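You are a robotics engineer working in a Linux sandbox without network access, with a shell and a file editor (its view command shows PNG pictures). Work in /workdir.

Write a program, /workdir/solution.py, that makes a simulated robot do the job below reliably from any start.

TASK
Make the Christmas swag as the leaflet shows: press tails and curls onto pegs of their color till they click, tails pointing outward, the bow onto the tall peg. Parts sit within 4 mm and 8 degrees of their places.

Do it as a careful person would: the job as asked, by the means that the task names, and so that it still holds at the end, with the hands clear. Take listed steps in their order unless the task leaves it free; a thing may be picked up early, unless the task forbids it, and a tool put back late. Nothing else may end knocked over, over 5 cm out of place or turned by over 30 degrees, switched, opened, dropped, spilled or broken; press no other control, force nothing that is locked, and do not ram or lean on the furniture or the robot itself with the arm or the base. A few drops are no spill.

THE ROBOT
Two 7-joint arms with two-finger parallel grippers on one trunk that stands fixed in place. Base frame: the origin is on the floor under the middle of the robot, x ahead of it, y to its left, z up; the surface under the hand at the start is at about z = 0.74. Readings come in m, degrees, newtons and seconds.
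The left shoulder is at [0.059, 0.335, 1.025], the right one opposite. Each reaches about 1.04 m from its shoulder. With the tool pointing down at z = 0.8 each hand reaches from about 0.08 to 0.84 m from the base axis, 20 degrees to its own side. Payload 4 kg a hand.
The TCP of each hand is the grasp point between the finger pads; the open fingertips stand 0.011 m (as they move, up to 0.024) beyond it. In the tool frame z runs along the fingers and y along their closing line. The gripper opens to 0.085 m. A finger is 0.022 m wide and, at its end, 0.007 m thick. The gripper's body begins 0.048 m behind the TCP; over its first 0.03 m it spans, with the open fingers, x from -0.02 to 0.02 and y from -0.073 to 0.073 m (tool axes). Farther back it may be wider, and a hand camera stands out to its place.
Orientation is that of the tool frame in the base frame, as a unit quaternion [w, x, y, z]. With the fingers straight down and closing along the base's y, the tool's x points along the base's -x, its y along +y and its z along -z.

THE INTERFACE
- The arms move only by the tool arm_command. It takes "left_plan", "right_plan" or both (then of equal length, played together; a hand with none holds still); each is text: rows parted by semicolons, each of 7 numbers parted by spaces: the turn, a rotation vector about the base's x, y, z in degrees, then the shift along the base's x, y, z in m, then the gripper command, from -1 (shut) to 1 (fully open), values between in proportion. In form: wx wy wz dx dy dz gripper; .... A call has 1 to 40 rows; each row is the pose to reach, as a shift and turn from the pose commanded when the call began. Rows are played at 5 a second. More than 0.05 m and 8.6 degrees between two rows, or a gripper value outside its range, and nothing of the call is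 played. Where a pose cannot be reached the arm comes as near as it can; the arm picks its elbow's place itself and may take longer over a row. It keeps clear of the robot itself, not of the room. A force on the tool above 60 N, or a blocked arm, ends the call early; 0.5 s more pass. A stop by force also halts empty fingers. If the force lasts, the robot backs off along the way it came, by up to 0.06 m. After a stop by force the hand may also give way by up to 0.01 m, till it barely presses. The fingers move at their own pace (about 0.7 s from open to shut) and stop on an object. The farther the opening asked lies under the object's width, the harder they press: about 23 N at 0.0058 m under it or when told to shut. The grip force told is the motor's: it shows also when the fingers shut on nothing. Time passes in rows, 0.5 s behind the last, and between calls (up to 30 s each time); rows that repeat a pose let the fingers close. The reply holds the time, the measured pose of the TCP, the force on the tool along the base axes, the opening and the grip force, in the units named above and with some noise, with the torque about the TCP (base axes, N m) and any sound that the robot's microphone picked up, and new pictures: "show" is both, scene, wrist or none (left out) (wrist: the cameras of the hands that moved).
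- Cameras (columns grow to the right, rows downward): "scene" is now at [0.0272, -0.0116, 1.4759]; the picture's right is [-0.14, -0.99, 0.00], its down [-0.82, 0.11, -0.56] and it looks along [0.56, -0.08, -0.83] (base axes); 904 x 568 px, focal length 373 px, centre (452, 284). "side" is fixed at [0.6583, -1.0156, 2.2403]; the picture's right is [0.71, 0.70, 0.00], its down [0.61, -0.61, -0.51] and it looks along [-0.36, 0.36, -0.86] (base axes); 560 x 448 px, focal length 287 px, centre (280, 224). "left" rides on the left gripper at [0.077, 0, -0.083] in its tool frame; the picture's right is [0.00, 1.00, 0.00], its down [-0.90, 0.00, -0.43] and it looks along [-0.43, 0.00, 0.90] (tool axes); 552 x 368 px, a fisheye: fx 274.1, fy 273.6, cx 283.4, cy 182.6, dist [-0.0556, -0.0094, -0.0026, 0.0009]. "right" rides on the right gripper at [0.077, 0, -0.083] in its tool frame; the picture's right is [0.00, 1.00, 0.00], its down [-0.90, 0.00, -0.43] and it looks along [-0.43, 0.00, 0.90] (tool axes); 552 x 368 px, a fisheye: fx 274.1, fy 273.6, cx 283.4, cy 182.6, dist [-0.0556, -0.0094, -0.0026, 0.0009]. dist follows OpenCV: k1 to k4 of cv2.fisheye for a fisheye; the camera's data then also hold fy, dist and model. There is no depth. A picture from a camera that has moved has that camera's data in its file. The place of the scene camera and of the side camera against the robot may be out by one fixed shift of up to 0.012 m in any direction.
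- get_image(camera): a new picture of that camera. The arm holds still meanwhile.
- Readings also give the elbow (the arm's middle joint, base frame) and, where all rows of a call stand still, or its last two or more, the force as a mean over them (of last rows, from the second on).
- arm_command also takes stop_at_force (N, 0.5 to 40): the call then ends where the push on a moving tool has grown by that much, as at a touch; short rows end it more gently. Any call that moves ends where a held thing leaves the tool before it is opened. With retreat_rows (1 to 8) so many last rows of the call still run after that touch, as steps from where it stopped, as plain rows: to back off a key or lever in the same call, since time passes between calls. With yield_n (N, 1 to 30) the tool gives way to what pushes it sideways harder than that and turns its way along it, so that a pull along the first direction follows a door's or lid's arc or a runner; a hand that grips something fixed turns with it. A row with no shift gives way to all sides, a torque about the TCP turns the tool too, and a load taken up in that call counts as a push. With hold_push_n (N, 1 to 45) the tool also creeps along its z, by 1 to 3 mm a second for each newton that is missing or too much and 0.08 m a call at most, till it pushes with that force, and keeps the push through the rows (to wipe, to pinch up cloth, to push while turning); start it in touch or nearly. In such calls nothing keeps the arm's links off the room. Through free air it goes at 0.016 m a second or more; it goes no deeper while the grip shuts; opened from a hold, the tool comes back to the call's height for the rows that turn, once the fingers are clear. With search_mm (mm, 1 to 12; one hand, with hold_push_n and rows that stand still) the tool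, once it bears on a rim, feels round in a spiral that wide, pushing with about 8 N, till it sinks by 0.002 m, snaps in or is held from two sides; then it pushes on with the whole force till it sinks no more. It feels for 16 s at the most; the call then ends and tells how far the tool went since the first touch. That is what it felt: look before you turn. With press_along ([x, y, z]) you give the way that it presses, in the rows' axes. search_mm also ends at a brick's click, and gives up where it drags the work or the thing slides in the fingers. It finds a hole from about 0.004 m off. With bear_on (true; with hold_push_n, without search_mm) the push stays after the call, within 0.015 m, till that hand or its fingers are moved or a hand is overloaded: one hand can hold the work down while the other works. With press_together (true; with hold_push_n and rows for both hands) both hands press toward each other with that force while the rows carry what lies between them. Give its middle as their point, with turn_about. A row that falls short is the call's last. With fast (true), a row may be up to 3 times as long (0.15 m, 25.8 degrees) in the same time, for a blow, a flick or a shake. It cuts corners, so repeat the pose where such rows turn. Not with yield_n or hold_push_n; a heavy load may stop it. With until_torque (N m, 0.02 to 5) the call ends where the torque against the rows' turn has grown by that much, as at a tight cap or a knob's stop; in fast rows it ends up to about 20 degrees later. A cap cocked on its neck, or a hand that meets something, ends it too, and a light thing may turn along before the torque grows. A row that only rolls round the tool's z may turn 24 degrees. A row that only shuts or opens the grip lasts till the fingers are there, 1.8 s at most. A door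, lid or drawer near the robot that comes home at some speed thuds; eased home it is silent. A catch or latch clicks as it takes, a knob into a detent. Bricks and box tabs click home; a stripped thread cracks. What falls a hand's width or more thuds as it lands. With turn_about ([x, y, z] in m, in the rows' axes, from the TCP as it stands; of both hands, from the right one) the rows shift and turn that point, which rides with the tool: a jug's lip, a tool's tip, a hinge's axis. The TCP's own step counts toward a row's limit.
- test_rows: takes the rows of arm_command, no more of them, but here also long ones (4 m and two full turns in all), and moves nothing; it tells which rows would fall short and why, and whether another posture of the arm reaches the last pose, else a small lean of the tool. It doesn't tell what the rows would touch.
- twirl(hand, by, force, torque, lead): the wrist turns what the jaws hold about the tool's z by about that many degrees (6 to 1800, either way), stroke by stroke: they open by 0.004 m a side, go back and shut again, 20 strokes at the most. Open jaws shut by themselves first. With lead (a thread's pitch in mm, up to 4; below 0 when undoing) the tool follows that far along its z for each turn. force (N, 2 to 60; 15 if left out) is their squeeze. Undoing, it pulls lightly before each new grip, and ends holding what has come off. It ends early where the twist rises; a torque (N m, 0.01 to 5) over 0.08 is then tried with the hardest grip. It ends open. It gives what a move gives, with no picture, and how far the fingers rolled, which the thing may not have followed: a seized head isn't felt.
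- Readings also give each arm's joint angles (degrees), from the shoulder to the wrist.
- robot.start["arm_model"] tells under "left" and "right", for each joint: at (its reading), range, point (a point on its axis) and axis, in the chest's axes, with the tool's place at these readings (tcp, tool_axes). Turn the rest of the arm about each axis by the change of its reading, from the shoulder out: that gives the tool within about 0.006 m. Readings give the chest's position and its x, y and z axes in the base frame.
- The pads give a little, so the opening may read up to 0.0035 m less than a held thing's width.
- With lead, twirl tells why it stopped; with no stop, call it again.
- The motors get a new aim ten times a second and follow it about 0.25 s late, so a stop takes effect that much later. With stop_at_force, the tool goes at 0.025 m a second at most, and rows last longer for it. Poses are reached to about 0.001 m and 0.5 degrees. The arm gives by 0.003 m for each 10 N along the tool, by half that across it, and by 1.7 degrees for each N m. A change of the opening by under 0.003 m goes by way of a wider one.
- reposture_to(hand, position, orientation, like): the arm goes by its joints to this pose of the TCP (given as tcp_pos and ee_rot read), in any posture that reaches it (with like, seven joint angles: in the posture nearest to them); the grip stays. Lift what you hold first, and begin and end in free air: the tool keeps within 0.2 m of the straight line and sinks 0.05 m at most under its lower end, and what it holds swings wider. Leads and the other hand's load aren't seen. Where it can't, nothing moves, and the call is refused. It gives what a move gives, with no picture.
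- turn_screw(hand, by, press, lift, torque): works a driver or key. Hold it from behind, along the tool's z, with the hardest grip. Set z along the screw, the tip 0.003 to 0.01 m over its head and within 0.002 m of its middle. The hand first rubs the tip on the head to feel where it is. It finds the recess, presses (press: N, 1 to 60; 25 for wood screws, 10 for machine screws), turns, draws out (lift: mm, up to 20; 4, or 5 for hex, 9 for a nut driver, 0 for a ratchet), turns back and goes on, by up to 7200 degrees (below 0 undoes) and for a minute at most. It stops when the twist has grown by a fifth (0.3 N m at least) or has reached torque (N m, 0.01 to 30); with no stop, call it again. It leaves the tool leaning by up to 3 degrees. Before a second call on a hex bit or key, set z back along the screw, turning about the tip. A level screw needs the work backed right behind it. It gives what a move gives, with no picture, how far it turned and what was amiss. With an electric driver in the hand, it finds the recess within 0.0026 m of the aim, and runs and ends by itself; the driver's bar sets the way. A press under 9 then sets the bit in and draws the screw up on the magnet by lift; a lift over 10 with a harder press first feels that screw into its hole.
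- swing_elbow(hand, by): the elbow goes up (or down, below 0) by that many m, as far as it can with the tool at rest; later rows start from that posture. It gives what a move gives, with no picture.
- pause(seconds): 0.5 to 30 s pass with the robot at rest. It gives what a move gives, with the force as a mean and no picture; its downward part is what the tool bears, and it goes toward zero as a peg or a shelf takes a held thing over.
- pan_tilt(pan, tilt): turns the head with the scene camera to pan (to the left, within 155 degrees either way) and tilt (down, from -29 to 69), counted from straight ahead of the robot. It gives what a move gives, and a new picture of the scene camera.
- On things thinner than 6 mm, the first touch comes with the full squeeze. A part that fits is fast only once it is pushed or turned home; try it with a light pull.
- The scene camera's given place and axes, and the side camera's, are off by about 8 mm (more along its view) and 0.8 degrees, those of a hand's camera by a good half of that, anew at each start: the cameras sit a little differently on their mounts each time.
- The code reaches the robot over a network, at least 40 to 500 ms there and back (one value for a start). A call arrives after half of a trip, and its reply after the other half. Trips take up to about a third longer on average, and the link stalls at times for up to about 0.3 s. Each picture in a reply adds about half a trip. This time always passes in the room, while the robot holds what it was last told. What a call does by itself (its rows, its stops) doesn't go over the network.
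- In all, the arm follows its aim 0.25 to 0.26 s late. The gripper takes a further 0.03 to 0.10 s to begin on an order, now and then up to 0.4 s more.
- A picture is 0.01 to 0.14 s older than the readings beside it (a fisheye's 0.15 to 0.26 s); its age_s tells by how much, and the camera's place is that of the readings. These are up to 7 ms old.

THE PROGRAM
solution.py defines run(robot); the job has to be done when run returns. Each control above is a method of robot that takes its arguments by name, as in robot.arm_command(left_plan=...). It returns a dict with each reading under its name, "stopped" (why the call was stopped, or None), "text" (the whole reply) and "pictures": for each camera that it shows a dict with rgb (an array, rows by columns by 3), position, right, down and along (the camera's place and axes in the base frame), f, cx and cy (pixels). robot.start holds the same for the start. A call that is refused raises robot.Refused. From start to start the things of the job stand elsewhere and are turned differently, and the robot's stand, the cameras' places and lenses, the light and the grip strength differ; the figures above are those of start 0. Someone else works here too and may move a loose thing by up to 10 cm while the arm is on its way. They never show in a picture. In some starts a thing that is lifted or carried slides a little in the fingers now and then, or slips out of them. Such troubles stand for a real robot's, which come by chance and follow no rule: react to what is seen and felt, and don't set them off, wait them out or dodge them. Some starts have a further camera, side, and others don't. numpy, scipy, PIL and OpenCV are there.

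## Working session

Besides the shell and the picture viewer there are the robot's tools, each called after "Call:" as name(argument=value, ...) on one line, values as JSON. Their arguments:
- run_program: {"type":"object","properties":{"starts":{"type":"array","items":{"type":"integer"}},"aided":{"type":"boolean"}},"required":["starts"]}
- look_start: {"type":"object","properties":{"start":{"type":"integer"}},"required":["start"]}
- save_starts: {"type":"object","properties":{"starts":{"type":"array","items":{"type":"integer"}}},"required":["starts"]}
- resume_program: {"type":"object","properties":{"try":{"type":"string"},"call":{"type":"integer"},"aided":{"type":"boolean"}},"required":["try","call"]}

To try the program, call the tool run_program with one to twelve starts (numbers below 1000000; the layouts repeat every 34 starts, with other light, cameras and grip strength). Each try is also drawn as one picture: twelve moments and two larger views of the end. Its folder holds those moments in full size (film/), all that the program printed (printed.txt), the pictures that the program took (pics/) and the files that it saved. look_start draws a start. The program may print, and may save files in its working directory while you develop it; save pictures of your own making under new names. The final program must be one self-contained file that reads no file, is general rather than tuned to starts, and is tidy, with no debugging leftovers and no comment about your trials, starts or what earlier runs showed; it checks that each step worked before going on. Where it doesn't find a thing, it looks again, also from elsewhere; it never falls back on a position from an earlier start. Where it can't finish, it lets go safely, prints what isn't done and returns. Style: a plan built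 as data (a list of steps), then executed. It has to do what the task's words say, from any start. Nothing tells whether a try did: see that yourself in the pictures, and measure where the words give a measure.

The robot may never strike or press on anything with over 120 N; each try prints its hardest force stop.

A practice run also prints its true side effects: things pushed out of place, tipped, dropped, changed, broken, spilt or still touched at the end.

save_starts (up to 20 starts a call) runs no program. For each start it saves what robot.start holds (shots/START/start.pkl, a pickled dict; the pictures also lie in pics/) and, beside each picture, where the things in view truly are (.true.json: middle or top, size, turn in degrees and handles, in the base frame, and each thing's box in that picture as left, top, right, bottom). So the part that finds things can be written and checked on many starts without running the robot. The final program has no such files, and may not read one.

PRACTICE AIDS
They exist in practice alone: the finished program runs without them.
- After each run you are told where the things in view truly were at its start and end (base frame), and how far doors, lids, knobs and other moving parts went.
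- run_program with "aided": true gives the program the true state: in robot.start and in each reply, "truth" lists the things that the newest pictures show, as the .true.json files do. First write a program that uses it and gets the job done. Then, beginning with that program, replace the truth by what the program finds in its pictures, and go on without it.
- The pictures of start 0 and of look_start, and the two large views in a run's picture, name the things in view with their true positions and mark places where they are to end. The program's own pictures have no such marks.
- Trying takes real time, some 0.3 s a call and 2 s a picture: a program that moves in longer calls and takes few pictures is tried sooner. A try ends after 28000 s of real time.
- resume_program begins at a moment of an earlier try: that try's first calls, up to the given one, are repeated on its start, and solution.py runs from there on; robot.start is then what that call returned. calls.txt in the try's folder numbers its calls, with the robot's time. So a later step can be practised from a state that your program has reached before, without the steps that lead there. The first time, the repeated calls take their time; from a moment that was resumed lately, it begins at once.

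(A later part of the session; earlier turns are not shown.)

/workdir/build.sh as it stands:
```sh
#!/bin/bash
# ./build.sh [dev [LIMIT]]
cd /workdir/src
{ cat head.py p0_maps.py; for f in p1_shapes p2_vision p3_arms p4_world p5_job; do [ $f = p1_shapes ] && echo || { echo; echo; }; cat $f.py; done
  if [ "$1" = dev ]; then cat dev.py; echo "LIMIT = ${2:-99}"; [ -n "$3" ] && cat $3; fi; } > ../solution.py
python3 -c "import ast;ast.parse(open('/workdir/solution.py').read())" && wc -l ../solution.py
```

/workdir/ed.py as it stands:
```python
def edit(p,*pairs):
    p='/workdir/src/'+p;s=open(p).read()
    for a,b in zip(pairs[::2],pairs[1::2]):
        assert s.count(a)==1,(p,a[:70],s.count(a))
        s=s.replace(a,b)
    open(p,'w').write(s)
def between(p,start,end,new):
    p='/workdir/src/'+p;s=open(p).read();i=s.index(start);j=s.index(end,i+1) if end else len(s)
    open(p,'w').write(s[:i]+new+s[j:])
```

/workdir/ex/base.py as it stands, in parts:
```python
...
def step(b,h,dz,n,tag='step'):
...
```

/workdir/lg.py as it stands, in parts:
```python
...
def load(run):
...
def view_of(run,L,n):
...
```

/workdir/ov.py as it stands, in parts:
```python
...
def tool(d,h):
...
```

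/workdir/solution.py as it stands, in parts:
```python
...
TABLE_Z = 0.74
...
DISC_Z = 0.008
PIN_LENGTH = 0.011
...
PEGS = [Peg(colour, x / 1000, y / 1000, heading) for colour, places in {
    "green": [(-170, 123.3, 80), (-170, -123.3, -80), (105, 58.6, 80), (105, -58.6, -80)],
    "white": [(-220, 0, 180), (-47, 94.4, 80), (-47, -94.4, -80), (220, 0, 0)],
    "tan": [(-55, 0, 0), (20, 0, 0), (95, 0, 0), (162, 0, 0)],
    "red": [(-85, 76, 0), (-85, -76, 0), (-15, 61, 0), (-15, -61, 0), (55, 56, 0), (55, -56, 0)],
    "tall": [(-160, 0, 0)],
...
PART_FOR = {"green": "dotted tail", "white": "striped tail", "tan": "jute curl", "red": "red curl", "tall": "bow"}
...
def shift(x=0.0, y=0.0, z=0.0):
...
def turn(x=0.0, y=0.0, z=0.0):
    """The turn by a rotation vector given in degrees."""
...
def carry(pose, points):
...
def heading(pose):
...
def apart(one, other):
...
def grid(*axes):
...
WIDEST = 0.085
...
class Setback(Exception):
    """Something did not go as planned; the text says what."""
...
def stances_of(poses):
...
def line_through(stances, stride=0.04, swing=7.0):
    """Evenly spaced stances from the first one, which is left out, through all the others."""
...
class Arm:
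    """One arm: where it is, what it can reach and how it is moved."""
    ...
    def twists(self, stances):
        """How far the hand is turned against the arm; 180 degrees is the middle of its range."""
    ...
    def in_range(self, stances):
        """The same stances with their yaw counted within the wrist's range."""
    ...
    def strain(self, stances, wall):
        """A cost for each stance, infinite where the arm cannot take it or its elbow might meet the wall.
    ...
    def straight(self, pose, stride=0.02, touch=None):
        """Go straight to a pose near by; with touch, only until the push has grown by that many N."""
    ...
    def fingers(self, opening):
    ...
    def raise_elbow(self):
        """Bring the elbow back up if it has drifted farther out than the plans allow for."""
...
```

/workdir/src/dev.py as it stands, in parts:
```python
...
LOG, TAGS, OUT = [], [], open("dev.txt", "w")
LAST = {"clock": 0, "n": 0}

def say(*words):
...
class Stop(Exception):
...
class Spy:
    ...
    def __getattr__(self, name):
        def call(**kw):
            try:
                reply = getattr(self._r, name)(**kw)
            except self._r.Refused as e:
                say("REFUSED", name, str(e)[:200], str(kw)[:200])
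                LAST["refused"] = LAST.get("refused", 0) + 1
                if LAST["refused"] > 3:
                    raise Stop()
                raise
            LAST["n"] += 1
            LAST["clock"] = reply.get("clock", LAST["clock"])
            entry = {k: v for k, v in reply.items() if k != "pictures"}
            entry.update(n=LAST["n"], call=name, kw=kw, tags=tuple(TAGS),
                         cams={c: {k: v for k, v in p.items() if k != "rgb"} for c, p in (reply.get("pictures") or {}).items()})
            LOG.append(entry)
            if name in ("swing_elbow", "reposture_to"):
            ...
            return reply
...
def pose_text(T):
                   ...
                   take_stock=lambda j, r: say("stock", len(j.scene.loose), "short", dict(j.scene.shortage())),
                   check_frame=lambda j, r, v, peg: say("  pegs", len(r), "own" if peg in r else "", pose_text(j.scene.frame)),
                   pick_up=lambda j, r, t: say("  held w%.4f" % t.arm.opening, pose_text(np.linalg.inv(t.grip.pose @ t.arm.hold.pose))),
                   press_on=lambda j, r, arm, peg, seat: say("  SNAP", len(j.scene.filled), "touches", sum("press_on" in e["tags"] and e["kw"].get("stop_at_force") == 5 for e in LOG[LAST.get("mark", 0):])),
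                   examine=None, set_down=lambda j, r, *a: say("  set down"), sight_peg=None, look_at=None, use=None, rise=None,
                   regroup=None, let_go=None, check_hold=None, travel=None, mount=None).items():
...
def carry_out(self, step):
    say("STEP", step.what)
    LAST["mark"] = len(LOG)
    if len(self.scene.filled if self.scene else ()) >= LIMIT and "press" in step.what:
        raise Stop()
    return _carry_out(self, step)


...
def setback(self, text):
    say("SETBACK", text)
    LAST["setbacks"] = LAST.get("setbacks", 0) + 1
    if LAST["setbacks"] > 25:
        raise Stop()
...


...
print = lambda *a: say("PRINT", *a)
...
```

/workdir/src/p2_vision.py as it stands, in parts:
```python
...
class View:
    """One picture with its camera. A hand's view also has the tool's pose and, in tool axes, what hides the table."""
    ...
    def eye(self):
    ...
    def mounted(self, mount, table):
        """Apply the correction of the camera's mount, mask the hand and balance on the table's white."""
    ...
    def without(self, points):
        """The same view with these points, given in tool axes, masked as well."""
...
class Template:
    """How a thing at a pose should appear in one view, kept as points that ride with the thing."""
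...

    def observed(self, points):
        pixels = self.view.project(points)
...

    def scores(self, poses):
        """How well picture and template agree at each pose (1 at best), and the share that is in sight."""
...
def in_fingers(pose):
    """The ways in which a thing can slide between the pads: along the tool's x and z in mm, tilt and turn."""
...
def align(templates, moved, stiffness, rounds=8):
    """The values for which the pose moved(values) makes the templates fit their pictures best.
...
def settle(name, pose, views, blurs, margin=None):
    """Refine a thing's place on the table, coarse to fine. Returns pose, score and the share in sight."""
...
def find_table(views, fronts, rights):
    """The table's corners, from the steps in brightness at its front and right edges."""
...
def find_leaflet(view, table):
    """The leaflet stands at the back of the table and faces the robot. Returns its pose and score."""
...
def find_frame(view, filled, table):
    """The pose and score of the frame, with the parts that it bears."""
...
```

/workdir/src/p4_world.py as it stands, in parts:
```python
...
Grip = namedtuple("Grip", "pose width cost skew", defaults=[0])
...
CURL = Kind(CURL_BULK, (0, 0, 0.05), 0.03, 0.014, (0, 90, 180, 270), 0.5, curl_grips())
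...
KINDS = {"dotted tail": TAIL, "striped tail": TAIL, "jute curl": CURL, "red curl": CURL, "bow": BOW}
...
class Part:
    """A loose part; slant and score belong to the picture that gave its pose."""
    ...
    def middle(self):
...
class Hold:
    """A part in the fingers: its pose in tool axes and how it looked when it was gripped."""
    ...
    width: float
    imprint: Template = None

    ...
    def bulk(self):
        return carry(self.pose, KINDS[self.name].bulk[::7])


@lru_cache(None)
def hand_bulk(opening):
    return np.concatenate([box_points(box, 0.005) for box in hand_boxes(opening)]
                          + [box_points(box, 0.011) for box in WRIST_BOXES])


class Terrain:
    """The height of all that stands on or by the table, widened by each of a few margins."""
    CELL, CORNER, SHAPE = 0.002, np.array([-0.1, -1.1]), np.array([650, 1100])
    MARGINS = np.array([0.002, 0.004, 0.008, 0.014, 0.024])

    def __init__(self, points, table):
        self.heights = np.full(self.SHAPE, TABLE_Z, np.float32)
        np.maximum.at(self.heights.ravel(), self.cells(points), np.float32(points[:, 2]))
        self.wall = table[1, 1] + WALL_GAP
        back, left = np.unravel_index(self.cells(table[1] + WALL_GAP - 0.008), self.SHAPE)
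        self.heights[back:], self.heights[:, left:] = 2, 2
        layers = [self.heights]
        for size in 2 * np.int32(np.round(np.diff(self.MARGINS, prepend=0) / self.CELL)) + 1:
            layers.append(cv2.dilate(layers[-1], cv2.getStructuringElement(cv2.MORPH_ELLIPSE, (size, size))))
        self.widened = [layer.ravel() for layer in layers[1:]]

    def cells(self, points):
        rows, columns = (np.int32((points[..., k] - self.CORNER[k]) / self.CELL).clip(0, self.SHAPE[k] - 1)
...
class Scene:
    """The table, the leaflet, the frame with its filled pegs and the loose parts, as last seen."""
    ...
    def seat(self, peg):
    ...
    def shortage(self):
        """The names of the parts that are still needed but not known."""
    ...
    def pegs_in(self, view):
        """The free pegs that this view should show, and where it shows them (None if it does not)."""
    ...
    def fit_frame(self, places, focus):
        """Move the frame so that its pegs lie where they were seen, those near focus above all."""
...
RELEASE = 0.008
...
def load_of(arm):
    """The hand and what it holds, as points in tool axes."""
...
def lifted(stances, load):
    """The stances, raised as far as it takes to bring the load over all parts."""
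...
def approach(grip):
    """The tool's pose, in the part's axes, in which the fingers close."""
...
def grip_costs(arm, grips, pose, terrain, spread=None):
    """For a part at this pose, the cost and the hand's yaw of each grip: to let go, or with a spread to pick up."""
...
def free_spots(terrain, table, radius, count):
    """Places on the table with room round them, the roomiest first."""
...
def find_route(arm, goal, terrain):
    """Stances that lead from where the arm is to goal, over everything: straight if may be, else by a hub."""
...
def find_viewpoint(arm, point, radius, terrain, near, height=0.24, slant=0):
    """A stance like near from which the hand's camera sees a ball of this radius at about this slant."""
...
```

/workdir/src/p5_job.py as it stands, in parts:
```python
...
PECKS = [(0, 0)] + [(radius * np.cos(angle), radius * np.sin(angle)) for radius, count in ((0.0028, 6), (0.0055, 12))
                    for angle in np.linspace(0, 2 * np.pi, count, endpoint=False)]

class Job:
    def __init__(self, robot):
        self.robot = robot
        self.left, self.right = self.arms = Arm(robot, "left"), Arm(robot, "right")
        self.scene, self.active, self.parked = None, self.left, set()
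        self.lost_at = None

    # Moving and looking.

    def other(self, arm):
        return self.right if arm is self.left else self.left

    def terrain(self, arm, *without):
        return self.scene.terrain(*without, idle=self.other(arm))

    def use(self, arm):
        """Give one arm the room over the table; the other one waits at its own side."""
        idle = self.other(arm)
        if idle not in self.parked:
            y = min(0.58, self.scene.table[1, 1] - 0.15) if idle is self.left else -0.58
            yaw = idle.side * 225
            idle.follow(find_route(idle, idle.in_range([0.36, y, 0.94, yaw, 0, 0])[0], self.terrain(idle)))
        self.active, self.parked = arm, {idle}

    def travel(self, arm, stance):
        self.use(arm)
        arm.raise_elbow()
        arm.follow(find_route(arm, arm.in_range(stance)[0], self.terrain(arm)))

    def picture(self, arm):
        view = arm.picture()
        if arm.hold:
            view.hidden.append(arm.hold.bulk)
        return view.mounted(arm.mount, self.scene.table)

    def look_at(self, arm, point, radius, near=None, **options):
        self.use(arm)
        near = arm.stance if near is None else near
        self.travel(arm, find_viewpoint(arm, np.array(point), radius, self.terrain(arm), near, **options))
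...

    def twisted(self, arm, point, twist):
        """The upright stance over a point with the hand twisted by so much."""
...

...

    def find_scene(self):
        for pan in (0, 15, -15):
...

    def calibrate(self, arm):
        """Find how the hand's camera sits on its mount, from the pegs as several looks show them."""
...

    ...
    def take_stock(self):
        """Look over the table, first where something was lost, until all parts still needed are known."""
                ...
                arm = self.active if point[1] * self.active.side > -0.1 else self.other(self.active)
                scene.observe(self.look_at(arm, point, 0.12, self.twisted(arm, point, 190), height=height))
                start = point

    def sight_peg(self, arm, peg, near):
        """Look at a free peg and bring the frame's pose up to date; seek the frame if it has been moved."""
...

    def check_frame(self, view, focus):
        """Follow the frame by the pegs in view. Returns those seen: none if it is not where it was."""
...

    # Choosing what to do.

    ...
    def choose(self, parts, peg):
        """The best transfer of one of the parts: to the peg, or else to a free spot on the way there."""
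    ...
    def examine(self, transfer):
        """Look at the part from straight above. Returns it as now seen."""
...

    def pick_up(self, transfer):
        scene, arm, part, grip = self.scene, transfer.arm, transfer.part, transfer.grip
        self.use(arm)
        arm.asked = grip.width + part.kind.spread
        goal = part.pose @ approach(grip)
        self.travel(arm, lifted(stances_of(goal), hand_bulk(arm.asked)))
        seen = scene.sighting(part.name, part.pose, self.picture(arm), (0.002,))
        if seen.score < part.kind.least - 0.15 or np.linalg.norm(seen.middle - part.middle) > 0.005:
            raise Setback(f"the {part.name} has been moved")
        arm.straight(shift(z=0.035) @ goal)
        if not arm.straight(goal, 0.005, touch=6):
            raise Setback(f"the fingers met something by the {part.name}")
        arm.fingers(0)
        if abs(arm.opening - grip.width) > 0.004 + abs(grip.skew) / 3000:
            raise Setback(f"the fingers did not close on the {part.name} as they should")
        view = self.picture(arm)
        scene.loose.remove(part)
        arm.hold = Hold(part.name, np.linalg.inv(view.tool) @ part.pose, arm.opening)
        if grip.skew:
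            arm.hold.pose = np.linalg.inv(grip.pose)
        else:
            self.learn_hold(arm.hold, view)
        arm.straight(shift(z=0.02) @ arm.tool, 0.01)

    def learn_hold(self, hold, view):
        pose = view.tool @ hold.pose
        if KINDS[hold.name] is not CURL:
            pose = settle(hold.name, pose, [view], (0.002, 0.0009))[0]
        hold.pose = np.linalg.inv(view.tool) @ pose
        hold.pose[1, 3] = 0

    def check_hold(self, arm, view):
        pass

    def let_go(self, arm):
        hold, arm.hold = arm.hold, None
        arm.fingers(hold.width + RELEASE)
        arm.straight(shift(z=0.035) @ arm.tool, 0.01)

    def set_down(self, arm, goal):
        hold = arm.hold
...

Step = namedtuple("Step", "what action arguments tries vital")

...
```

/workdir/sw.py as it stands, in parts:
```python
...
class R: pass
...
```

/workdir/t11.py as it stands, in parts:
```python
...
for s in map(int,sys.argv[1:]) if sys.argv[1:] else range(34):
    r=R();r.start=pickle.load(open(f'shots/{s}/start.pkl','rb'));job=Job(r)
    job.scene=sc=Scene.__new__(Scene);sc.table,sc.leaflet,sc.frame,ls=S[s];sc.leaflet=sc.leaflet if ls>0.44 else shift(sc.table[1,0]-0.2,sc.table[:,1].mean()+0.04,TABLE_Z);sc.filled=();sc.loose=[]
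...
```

```bash
cd /workdir; python3 - <<'EOF'
from ed import *
between('p5_job.py','class Job:','    def twisted(','''class Job:
    def __init__(self, robot):
        self.robot = robot
        self.left, self.right = self.arms = Arm(robot, "left"), Arm(robot, "right")
        self.scene, self.active, self.lost_at = None, self.left, None

    # Moving and looking.

    def other(self, arm):
        return self.right if arm is self.left else self.left

    def park(self, arm):
        if np.linalg.norm(arm.stance[:3] - arm.park[:3]) > 0.02:
            arm.follow(find_route(arm, arm.park, self.scene.terrain()))

    def travel(self, arm, stance):
        """Take a hand to a stance; the other arm makes room first."""
        self.park(self.other(arm))
        self.active = arm
        if arm is self.left:
            arm.raise_elbow()
        arm.follow(find_route(arm, arm.in_range(stance)[0], self.scene.terrain()))

    def hover(self, arm, pose):
        self.travel(arm, lifted(stances_of(pose), load_of(arm)))

    def rise(self, arm):
        arm.follow(line_through([arm.stance, *lifted(arm.stance, load_of(arm))], 0.025))

    def picture(self, arm):
        return arm.picture().mounted(arm.mount, self.scene.table)

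    def look_at(self, arm, point, radius, near=None, **options):
        near = self.twisted(arm, point, 180) if near is None else near
        self.travel(arm, find_viewpoint(arm, np.array(point), radius, self.scene.terrain(), near, **options))
        return self.picture(arm)

''')
edit('p5_job.py','self.look_at(arm, point, 0.12, self.twisted(arm, point, 190), height=height)','self.look_at(arm, point, 0.12, height=height)')
between('p5_job.py','    def sight_peg(','    # Choosing what to do.','''    def check_frame(self, arm, view, focus):
        """Follow the frame by the free pegs in view. True if it is there, False if not, None if none can tell."""
        places = self.scene.pegs_in(view.without(arm.hold.bulk) if arm.hold else view)
        seen = {peg: place for peg, place in places.items() if place is not None}
        if focus not in places and len(places) < 2:
            return None
        if len(seen) <= 0.5 * len(places):
            return False
        self.scene.fit_frame(seen, focus)
        return True

    def sight_peg(self, arm, peg):
        """Go and look at a free peg, and seek the frame if the peg is not where it was."""
        scene, before = self.scene, self.scene.seat(peg)
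        for slant in (0, 15, 25):
            view = self.look_at(arm, carry(scene.frame, (peg.x, peg.y, DISC_Z)), 0.02, arm.stance, slant=slant)
            if self.check_frame(arm, view, peg):
                if apart(before, scene.seat(peg)) > 0.01:
                    raise Setback("the frame has been moved")
                return
            self.park(arm)
            frame, score = find_frame(self.overview(0), scene.filled, scene.table)
            if score > 0.45 and apart(frame, scene.frame) > 0.02:
                scene.frame = frame
        raise Setback(f"the {peg.colour} peg is not to be seen")

''')
between('p5_job.py','    def find_scene(','    def calibrate(','''    def overview(self, pan):
        view = View(self.robot.pan_tilt(pan=pan, tilt=55)["pictures"]["scene"])
        return view.mounted(np.eye(4), self.scene.table if self.scene else np.array([[0.3, -0.5], [0.8, 0.5]]))

    def find_scene(self):
        for pan in (0, 15, -15):
            view = self.overview(pan)
            table = find_table([view], (0.05, 0.45), (-0.95, -0.45))
            view.mounted(np.eye(4), table)
            (leaflet, leaflet_score), (frame, frame_score) = find_leaflet(view, table), find_frame(view, (), table)
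            if min(leaflet_score, frame_score) > 0.5:
                self.scene = Scene(table, leaflet, frame)
                return
        raise Setback("the frame and the leaflet are not to be seen")

''')
between('p5_job.py','    def pick_up(','Step = namedtuple','''    def pick_up(self, transfer):
        scene, arm, part, grip = self.scene, transfer.arm, transfer.part, transfer.grip
        arm.asked = grip.width + part.kind.spread
        goal = part.pose @ approach(grip)
        self.hover(arm, goal)
        arm.straight(shift(z=0.04) @ goal)
        pose, score, share = settle(part.name, part.pose, [self.picture(arm)], (0.002,))
        if share > 0.5 and (score < part.kind.least - 0.2 or apart(pose, part.pose) > 0.007):
            raise Setback(f"the {part.name} has been moved")
        arm.spoilt = np.vstack([arm.spoilt, arm.in_range(stances_of(goal))])
        if not arm.straight(goal, 0.005, touch=6):
            raise Setback(f"the fingers met something by the {part.name}")
        arm.fingers(0)
        if abs(arm.opening - grip.width) > 0.004 + abs(grip.skew) / 3000:
            raise Setback(f"the fingers did not close on the {part.name} as they should")
        view = self.picture(arm)
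        scene.loose.remove(part)
        arm.spoilt = arm.spoilt[:-1]
        arm.hold = Hold(part.name, np.linalg.inv(grip.pose) if grip.skew else np.linalg.inv(view.tool) @ part.pose,
                        arm.opening)
        arm.hold.learn(view)
        arm.straight(shift(z=0.02) @ arm.tool, 0.01)

    def let_go(self, arm):
        hold, arm.hold = arm.hold, None
        arm.fingers(hold.width + RELEASE)
        arm.straight(shift(z=0.035) @ arm.tool, 0.01)

    def set_down(self, arm, goal):
        hold = arm.hold
        self.hover(arm, goal @ np.linalg.inv(hold.pose))
        hold.follow(self.picture(arm))
        goal = goal @ np.linalg.inv(hold.pose)
        arm.straight(shift(z=0.02) @ goal)
        arm.straight(shift(z=-0.008) @ goal, 0.002, touch=2.5)
        part = Part(hold.name, arm.tool @ hold.pose)
        part.pose = shift(*part.pose[:2, 3], TABLE_Z) @ turn(z=heading(part.pose))
        self.scene.loose.append(part)
        self.let_go(arm)

    def press_on(self, arm, peg, seat):
        """Press the held part onto the peg, feeling round for the pin, until it clicks."""
        scene, hold = self.scene, arm.hold
        place = np.linalg.inv(scene.frame) @ seat

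        def goal():
            return scene.frame @ place @ np.linalg.inv(hold.pose)

        def look():
            view = self.picture(arm)
            if not hold.follow(view):
                raise Setback(f"the {hold.name} sits badly in the fingers")
            return self.check_frame(arm, view, peg)

        self.hover(arm, goal())
        if not look():
            self.sight_peg(arm, peg)
            self.hover(arm, goal())
        arm.straight(shift(z=PIN_LENGTH + 0.02) @ goal(), 0.02)
        arm.heard = ""
        for dx, dy in PECKS:
            look()
            aim = shift(dx, dy) @ goal()
            arm.straight(shift(z=PIN_LENGTH + 0.005) @ aim, 0.005, touch=6)
            arm.straight(shift(z=-0.005) @ aim, 0.002, touch=5)
            if "snap" not in arm.heard and arm.tool[2, 3] < aim[2, 3] + 0.6 * PIN_LENGTH:
                arm.straight(shift(z=-0.008) @ arm.tool, 0.002, touch=15)
            if "snap" in arm.heard:
                scene.filled += (peg,)
                self.let_go(arm)
                return
            arm.straight(shift(z=aim[2, 3] + PIN_LENGTH + 0.006 - arm.tool[2, 3]) @ arm.tool, 0.006)
        raise Setback(f"the {hold.name} did not click")

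    def mount(self, peg):
        name = PART_FOR[peg.colour]
        for _ in range(4):
            if self.scene.shortage()[name] or self.lost_at is not None:
                self.take_stock()
            parts = [part for part in self.scene.loose if part.name == name]
            if not parts:
                raise Setback(f"no {name} is to be found")
            part = self.examine(self.choose(parts, peg)[0])
            transfer, direct = self.choose([part], peg)
            self.pick_up(transfer)
            if direct:
                self.press_on(transfer.arm, peg, transfer.goal)
                self.rise(transfer.arm)
                self.picture(transfer.arm)
                return
            self.set_down(transfer.arm, transfer.goal)
        raise Setback(f"the {name} does not come to a place from which it can be mounted")

    def regroup(self):
        """After a setback: put down what is held, and get the hand out from between the parts."""
        arm = self.active
        if arm.hold is None and arm.asked == 0:
            self.lost_at = arm.tool[:3, 3]
            arm.fingers(arm.opening + 0.012)
        self.rise(arm)
        if arm.hold:
            kind, terrain = KINDS[arm.hold.name], self.scene.terrain()
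            held = [Grip(np.linalg.inv(arm.hold.pose), arm.hold.width, 0)]
            poses = [shift(*spot, TABLE_Z) @ turn(z=angle) @ shift(-kind.middle[0])
                     for spot in free_spots(terrain, self.scene.table, kind.radius, 16) for angle in range(0, 360, 45)]
            self.set_down(arm, min(poses, key=lambda pose: grip_costs(arm, held, pose, terrain)[0][0]
                                   + 3 * apart(pose, arm.tool)))

    def withdraw(self):
        self.park(self.active)

    def carry_out(self, step):
        """Try a step until it works, a few times at most. Returns what was wrong in the end, or None."""
        for _ in range(step.tries):
            try:
                if self.trouble and self.scene:
                    self.regroup()
                self.trouble = None
                step.action(*step.arguments)
                break
            except (Setback, self.robot.Refused) as setback:
                self.trouble = str(setback)
                print(f"{step.what}: {self.trouble}")
        return self.trouble


''')
edit('p5_job.py','''self.scene, self.active, self.lost_at = None, self.left, None''','''self.scene, self.active, self.lost_at, self.trouble = None, self.left, None, None''')
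edit('p4_world.py','''        return carry(self.pose, KINDS[self.name].bulk[::7])
''','''        return carry(self.pose, KINDS[self.name].bulk[::7])

    def learn(self, view):
        """Take the first look at the part in the fingers, which have centred it."""
        self.pose[1, 3] = 0
        if KINDS[self.name] is not CURL:
            return self.follow(view)
        self.imprint = [Template(self.name, view.tool @ self.pose, view, blur, margin=0.0).as_seen(view.tool @ self.pose)
                        for blur in (0.003, 0.0009)]

    def follow(self, view):
        """Find how the part sits in the fingers by now. False if it cannot be made out."""
        pose = self.pose
        for stage, blur in enumerate((0.004, 0.002, 0.0009)):
            if self.imprint:
                template = self.imprint[stage > 0]
                template.view = view
            else:
                template = Template(self.name, view.tool @ pose, view, blur, margin=0.0)
            slid = in_fingers(pose)
            pose = slid(align([template], lambda values: view.tool @ slid(values), [1, 1, 0.3, 0.3]))
        self.score = template.scores((view.tool @ pose)[None])[0][0]
        if self.score > 0.45:
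            self.pose = pose
        return self.score > 0.45
''','imprint: Template = None','imprint: list = None')
edit('p2_vision.py','''    def observed(self, points):''','''    def as_seen(self, pose):
        """Expect from now on just what the picture shows of the thing at this pose."""
        found, seen = self.observed(carry(pose, self.points))
        self.points, self.expected = self.points[seen], found[seen]
        return self

    def observed(self, points):''')
edit('dev.py','''check_frame=lambda j, r, v, peg: say("  pegs", len(r), "own" if peg in r else "", pose_text(j.scene.frame)),''',
'''check_frame=lambda j, r, arm, v, peg: say("  frame", r, pose_text(j.scene.frame), arm.hold and ("hold sc%.2f" % getattr(arm.hold, "score", 0), pose_text(LAST["grip"] @ arm.hold.pose))),''',
'''pick_up=lambda j, r, t: say(''','''pick_up=lambda j, r, t: LAST.update(grip=t.grip.pose) or say(''',
'''pose_text(np.linalg.inv(t.grip.pose @ t.arm.hold.pose))''','''pose_text(t.grip.pose @ t.arm.hold.pose)''',
'''use=None, rise=None''','''park=None, rise=None''',
'''            LAST["n"] += 1
''','''            LAST["n"] += 1
            if time.time() - BEGAN > REAL:
                raise Stop()
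''',
'''entry.update(n=LAST["n"],''','''entry.update(real=time.time() - BEGAN, took=time.time() - t0, cpu=time.process_time(), n=LAST["n"],''',
'''        def call(**kw):
''','''        def call(**kw):
            t0 = time.time()
''',
'''LAST = {''','''BEGAN, REAL = time.time(), 1800
LAST = {''',
'''    LAST["mark"] = len(LOG)
''','''    LAST["mark"] = len(LOG)
    LAST["job"] = self
''',
'''LAST["setbacks"] > 25''','''LAST["setbacks"] > 14''')
import pickle
M={}
for s,m in {1:'curls',22:'curls',3:'curls',14:'curls',7:'drop',10:'drop',24:'drop',0:'normal',5:'normal',13:'normal',15:'normal',21:'normal'}.items():
    M[tuple(pickle.load(open(f'shots/{s}/start.pkl','rb'))['left_tcp_pos'])]=m
open('ex/x13.py','w').write('MODES = '+repr(M)+'''
_plan = plan_for


def drop(job, name):
    sc = job.scene
    parts = [p for p in sc.loose if p.name == name and not getattr(p, "dropped", 0)]
    peg = [p for p in PEGS if PART_FOR[p.colour] == name][-1]
    part = job.examine(job.choose(parts, peg)[0])
    t, direct = job.choose([part], peg)
    job.pick_up(t)
    arm = t.arm
    k = LAST["drops"] = LAST.get("drops", 0) + 1
    spot = carry(sc.frame, [(0.05, 0.0, 0), (-0.1, 0.2, 0), (0.15, -0.15, 0), (-0.1, -0.03, 0), (0.18, 0.12, 0)][k % 5])
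    st = job.twisted(arm, spot, 180)
    job.travel(arm, lifted(st - (0, 0.1 * arm.side, 0, 0, 0, 0), load_of(arm)))
    arm.hold, arm.asked = None, WIDEST
    arm.follow(line_through([arm.stance, arm.stance + (0, 0.12 * arm.side, 0, 0, 0, 0)], 0.04))
    say("dropped", name, spot)
    for twist, slant, height in ((180, 0, 0.34), (120, 25, 0.26), (240, 25, 0.26)):
        job.look_at(arm, spot, 0.1, job.twisted(arm, spot, twist), slant=slant, height=height)
        say("   view", name)


def turn_test(job):
    plain = job.let_go

    def let_go(arm):
        c = shift(*job.scene.seat(job.scene.filled[-1])[:3, 3])
        job.picture(arm)
        for a in (5, 5):
            arm.straight(c @ turn(z=a) @ np.linalg.inv(c) @ arm.tool)
            job.picture(arm)
            say("turned", arm.reply[arm.name + "_ft_torque"], arm.reply[arm.name + "_contact_force"], [(t["name"][:6], t["yaw"]) for t in arm.reply["truth"] if "frame" in t["name"] or abs(t["centre"][2] - 0.765) < 0.002])
        plain(arm)
    job.let_go = let_go
    try:
        job.mount(PEGS[2])
    finally:
        job.let_go = plain


def plan_for(job):
    here = np.array(job.robot.start["left_tcp_pos"])
    mode = MODES[min(MODES, key=lambda k: np.linalg.norm(here - k))]
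    say("MODE", mode)
    plan = _plan(job)
    if mode == "curls":
        return plan[:7] + plan[15:-1] + plan[7:15] + plan[-1:]
    if mode == "drop":
        return plan[:7] + [Step("turn", turn_test, (job,), 1, False)] + [Step("drop", drop, (job, n), 1, False) for n in ("jute curl", "red curl", "jute curl", "red curl", "bow", "striped tail")]
    return plan
''')
EOF
./build.sh dev 99 ex/x13.py; python3 -m pyflakes solution.py 2>/dev/null | head; cat > fake.py <<'EOF'
# kinematic dry run of the set-up moves, to catch slips of the pen
from lg import *
from sw import R
r=R();r.start=pickle.load(open('shots/1/start.pkl','rb'));job=Job(r)
run='runs/012_start1';L=load(run);v,sc,h=view_of(run,L,77);job.scene=sc
for arm in job.arms:
    arm.stance=arm.park.copy();print(arm.strain(arm.park,0.65),arm.twists(arm.park))
    for pt in grid([0.31,0.53,0.75],[0.55*arm.side,0.3*arm.side,0,-0.1*arm.side],[TABLE_Z]):
        arm.stance=arm.park.copy()
        g=find_viewpoint(arm,pt,0.12,sc.terrain(),job.twisted(arm,pt,180),height=0.34);n=len(find_route(arm,g,sc.terrain()));arm.stance=g
        print(pt[:2],g.round(2),arm.twists(g).round(),n,len(find_route(arm,arm.park,sc.terrain())))
v,sc,h=view_of(run,L,87);h.learn(view_of(run,L,84)[0]);print(h.follow(v),h.score);job.left.hold=h;job.scene=sc;print(job.check_frame(job.left,v,PEGS[0]))
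h.name='red curl';h.learn(v);print(h.follow(v),h.score)
EOF
python3 fake.py
```

```text
1771 ../solution.py
[3.363] [173.5487]
[0.31 0.55] [  0.36   0.53   0.98 340.43  13.     0.  ] [315.] 26 26
[0.31 0.3 ] [  0.33   0.25   0.98 292.34  13.     0.  ] [319.] 19 19
[0.31 0.  ] [ 0.33  0.05  0.98 67.18 13.    0.  ] [103.] 19 19
[ 0.31 -0.1 ] [  0.28  -0.05   0.98 120.27  13.     0.  ] [180.] 22 22
[0.53 0.55] [  0.48   0.53   0.98 204.52  13.     0.  ] [180.] 13 13
[0.53 0.3 ] [  0.47   0.3    0.98 175.88  13.     0.  ] [180.] 12 12
[0.53 0.  ] [  0.48   0.03   0.98 144.79  13.     0.  ] [180.] 15 15
[ 0.53 -0.1 ] [  0.49  -0.06   0.98 137.48  13.     0.  ] [180.] 17 17
[0.75 0.55] [  0.7    0.53   0.98 197.29  13.     0.  ] [180.] 11 11
[0.75 0.3 ] [  0.69   0.3    0.98 177.18  13.     0.  ] [180.] 11 11
[0.75 0.  ] [  0.7    0.02   0.98 154.27  13.     0.  ] [180.] 14 14
[ 0.75 -0.1 ] [  0.7   -0.04   0.98 147.95  13.     0.  ] [178.] 16 16
[3.4533] [173.679]
[ 0.31 -0.55] [   0.36   -0.53    0.98 -340.63   13.      0.  ] [315.] 26 26
[ 0.31 -0.3 ] [   0.33   -0.25    0.98 -291.94   13.      0.  ] [319.] 19 19
[0.31 0.  ] [  0.33  -0.05   0.98 -66.71  13.     0.  ] [103.] 20 20
[0.31 0.1 ] [   0.28    0.05    0.98 -119.87   13.      0.  ] [180.] 22 22
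[ 0.53 -0.55] [   0.48   -0.53    0.98 -204.54   13.      0.  ] [180.] 13 13
[ 0.53 -0.3 ] [   0.48   -0.3     0.98 -175.69   13.      0.  ] [180.] 12 12
[0.53 0.  ] [   0.49   -0.03    0.98 -144.49   13.      0.  ] [180.] 15 15
[0.53 0.1 ] [   0.49    0.06    0.98 -137.19   13.      0.  ] [180.] 17 17
[ 0.75 -0.55] [   0.7    -0.53    0.98 -197.27   13.      0.  ] [180.] 11 11
[ 0.75 -0.3 ] [   0.7    -0.3     0.98 -177.06   13.      0.  ] [180.] 11 11
[0.75 0.  ] [   0.7    -0.02    0.98 -154.08   13.      0.  ] [180.] 14 14
[0.75 0.1 ] [   0.7     0.04    0.98 -147.75   13.      0.  ] [178.] 16 16
True 0.911687996818421
True
True 0.999993649312373cat: ex/x13.py: No such file or directory
```

```bash
cd /workdir; python3 - <<'EOF'
from ed import *
edit('p5_job.py','''            self.park(arm)
            frame, score = find_frame(self.overview(0), scene.filled, scene.table)
            if score > 0.45 and''','''            frame, score = find_frame(self.overview(0), scene.filled, scene.table)
            if score > 0.4 and''')
EOF
./build.sh dev 99 ../ex/x13.py
```

```text
1822 ../solution.py
```

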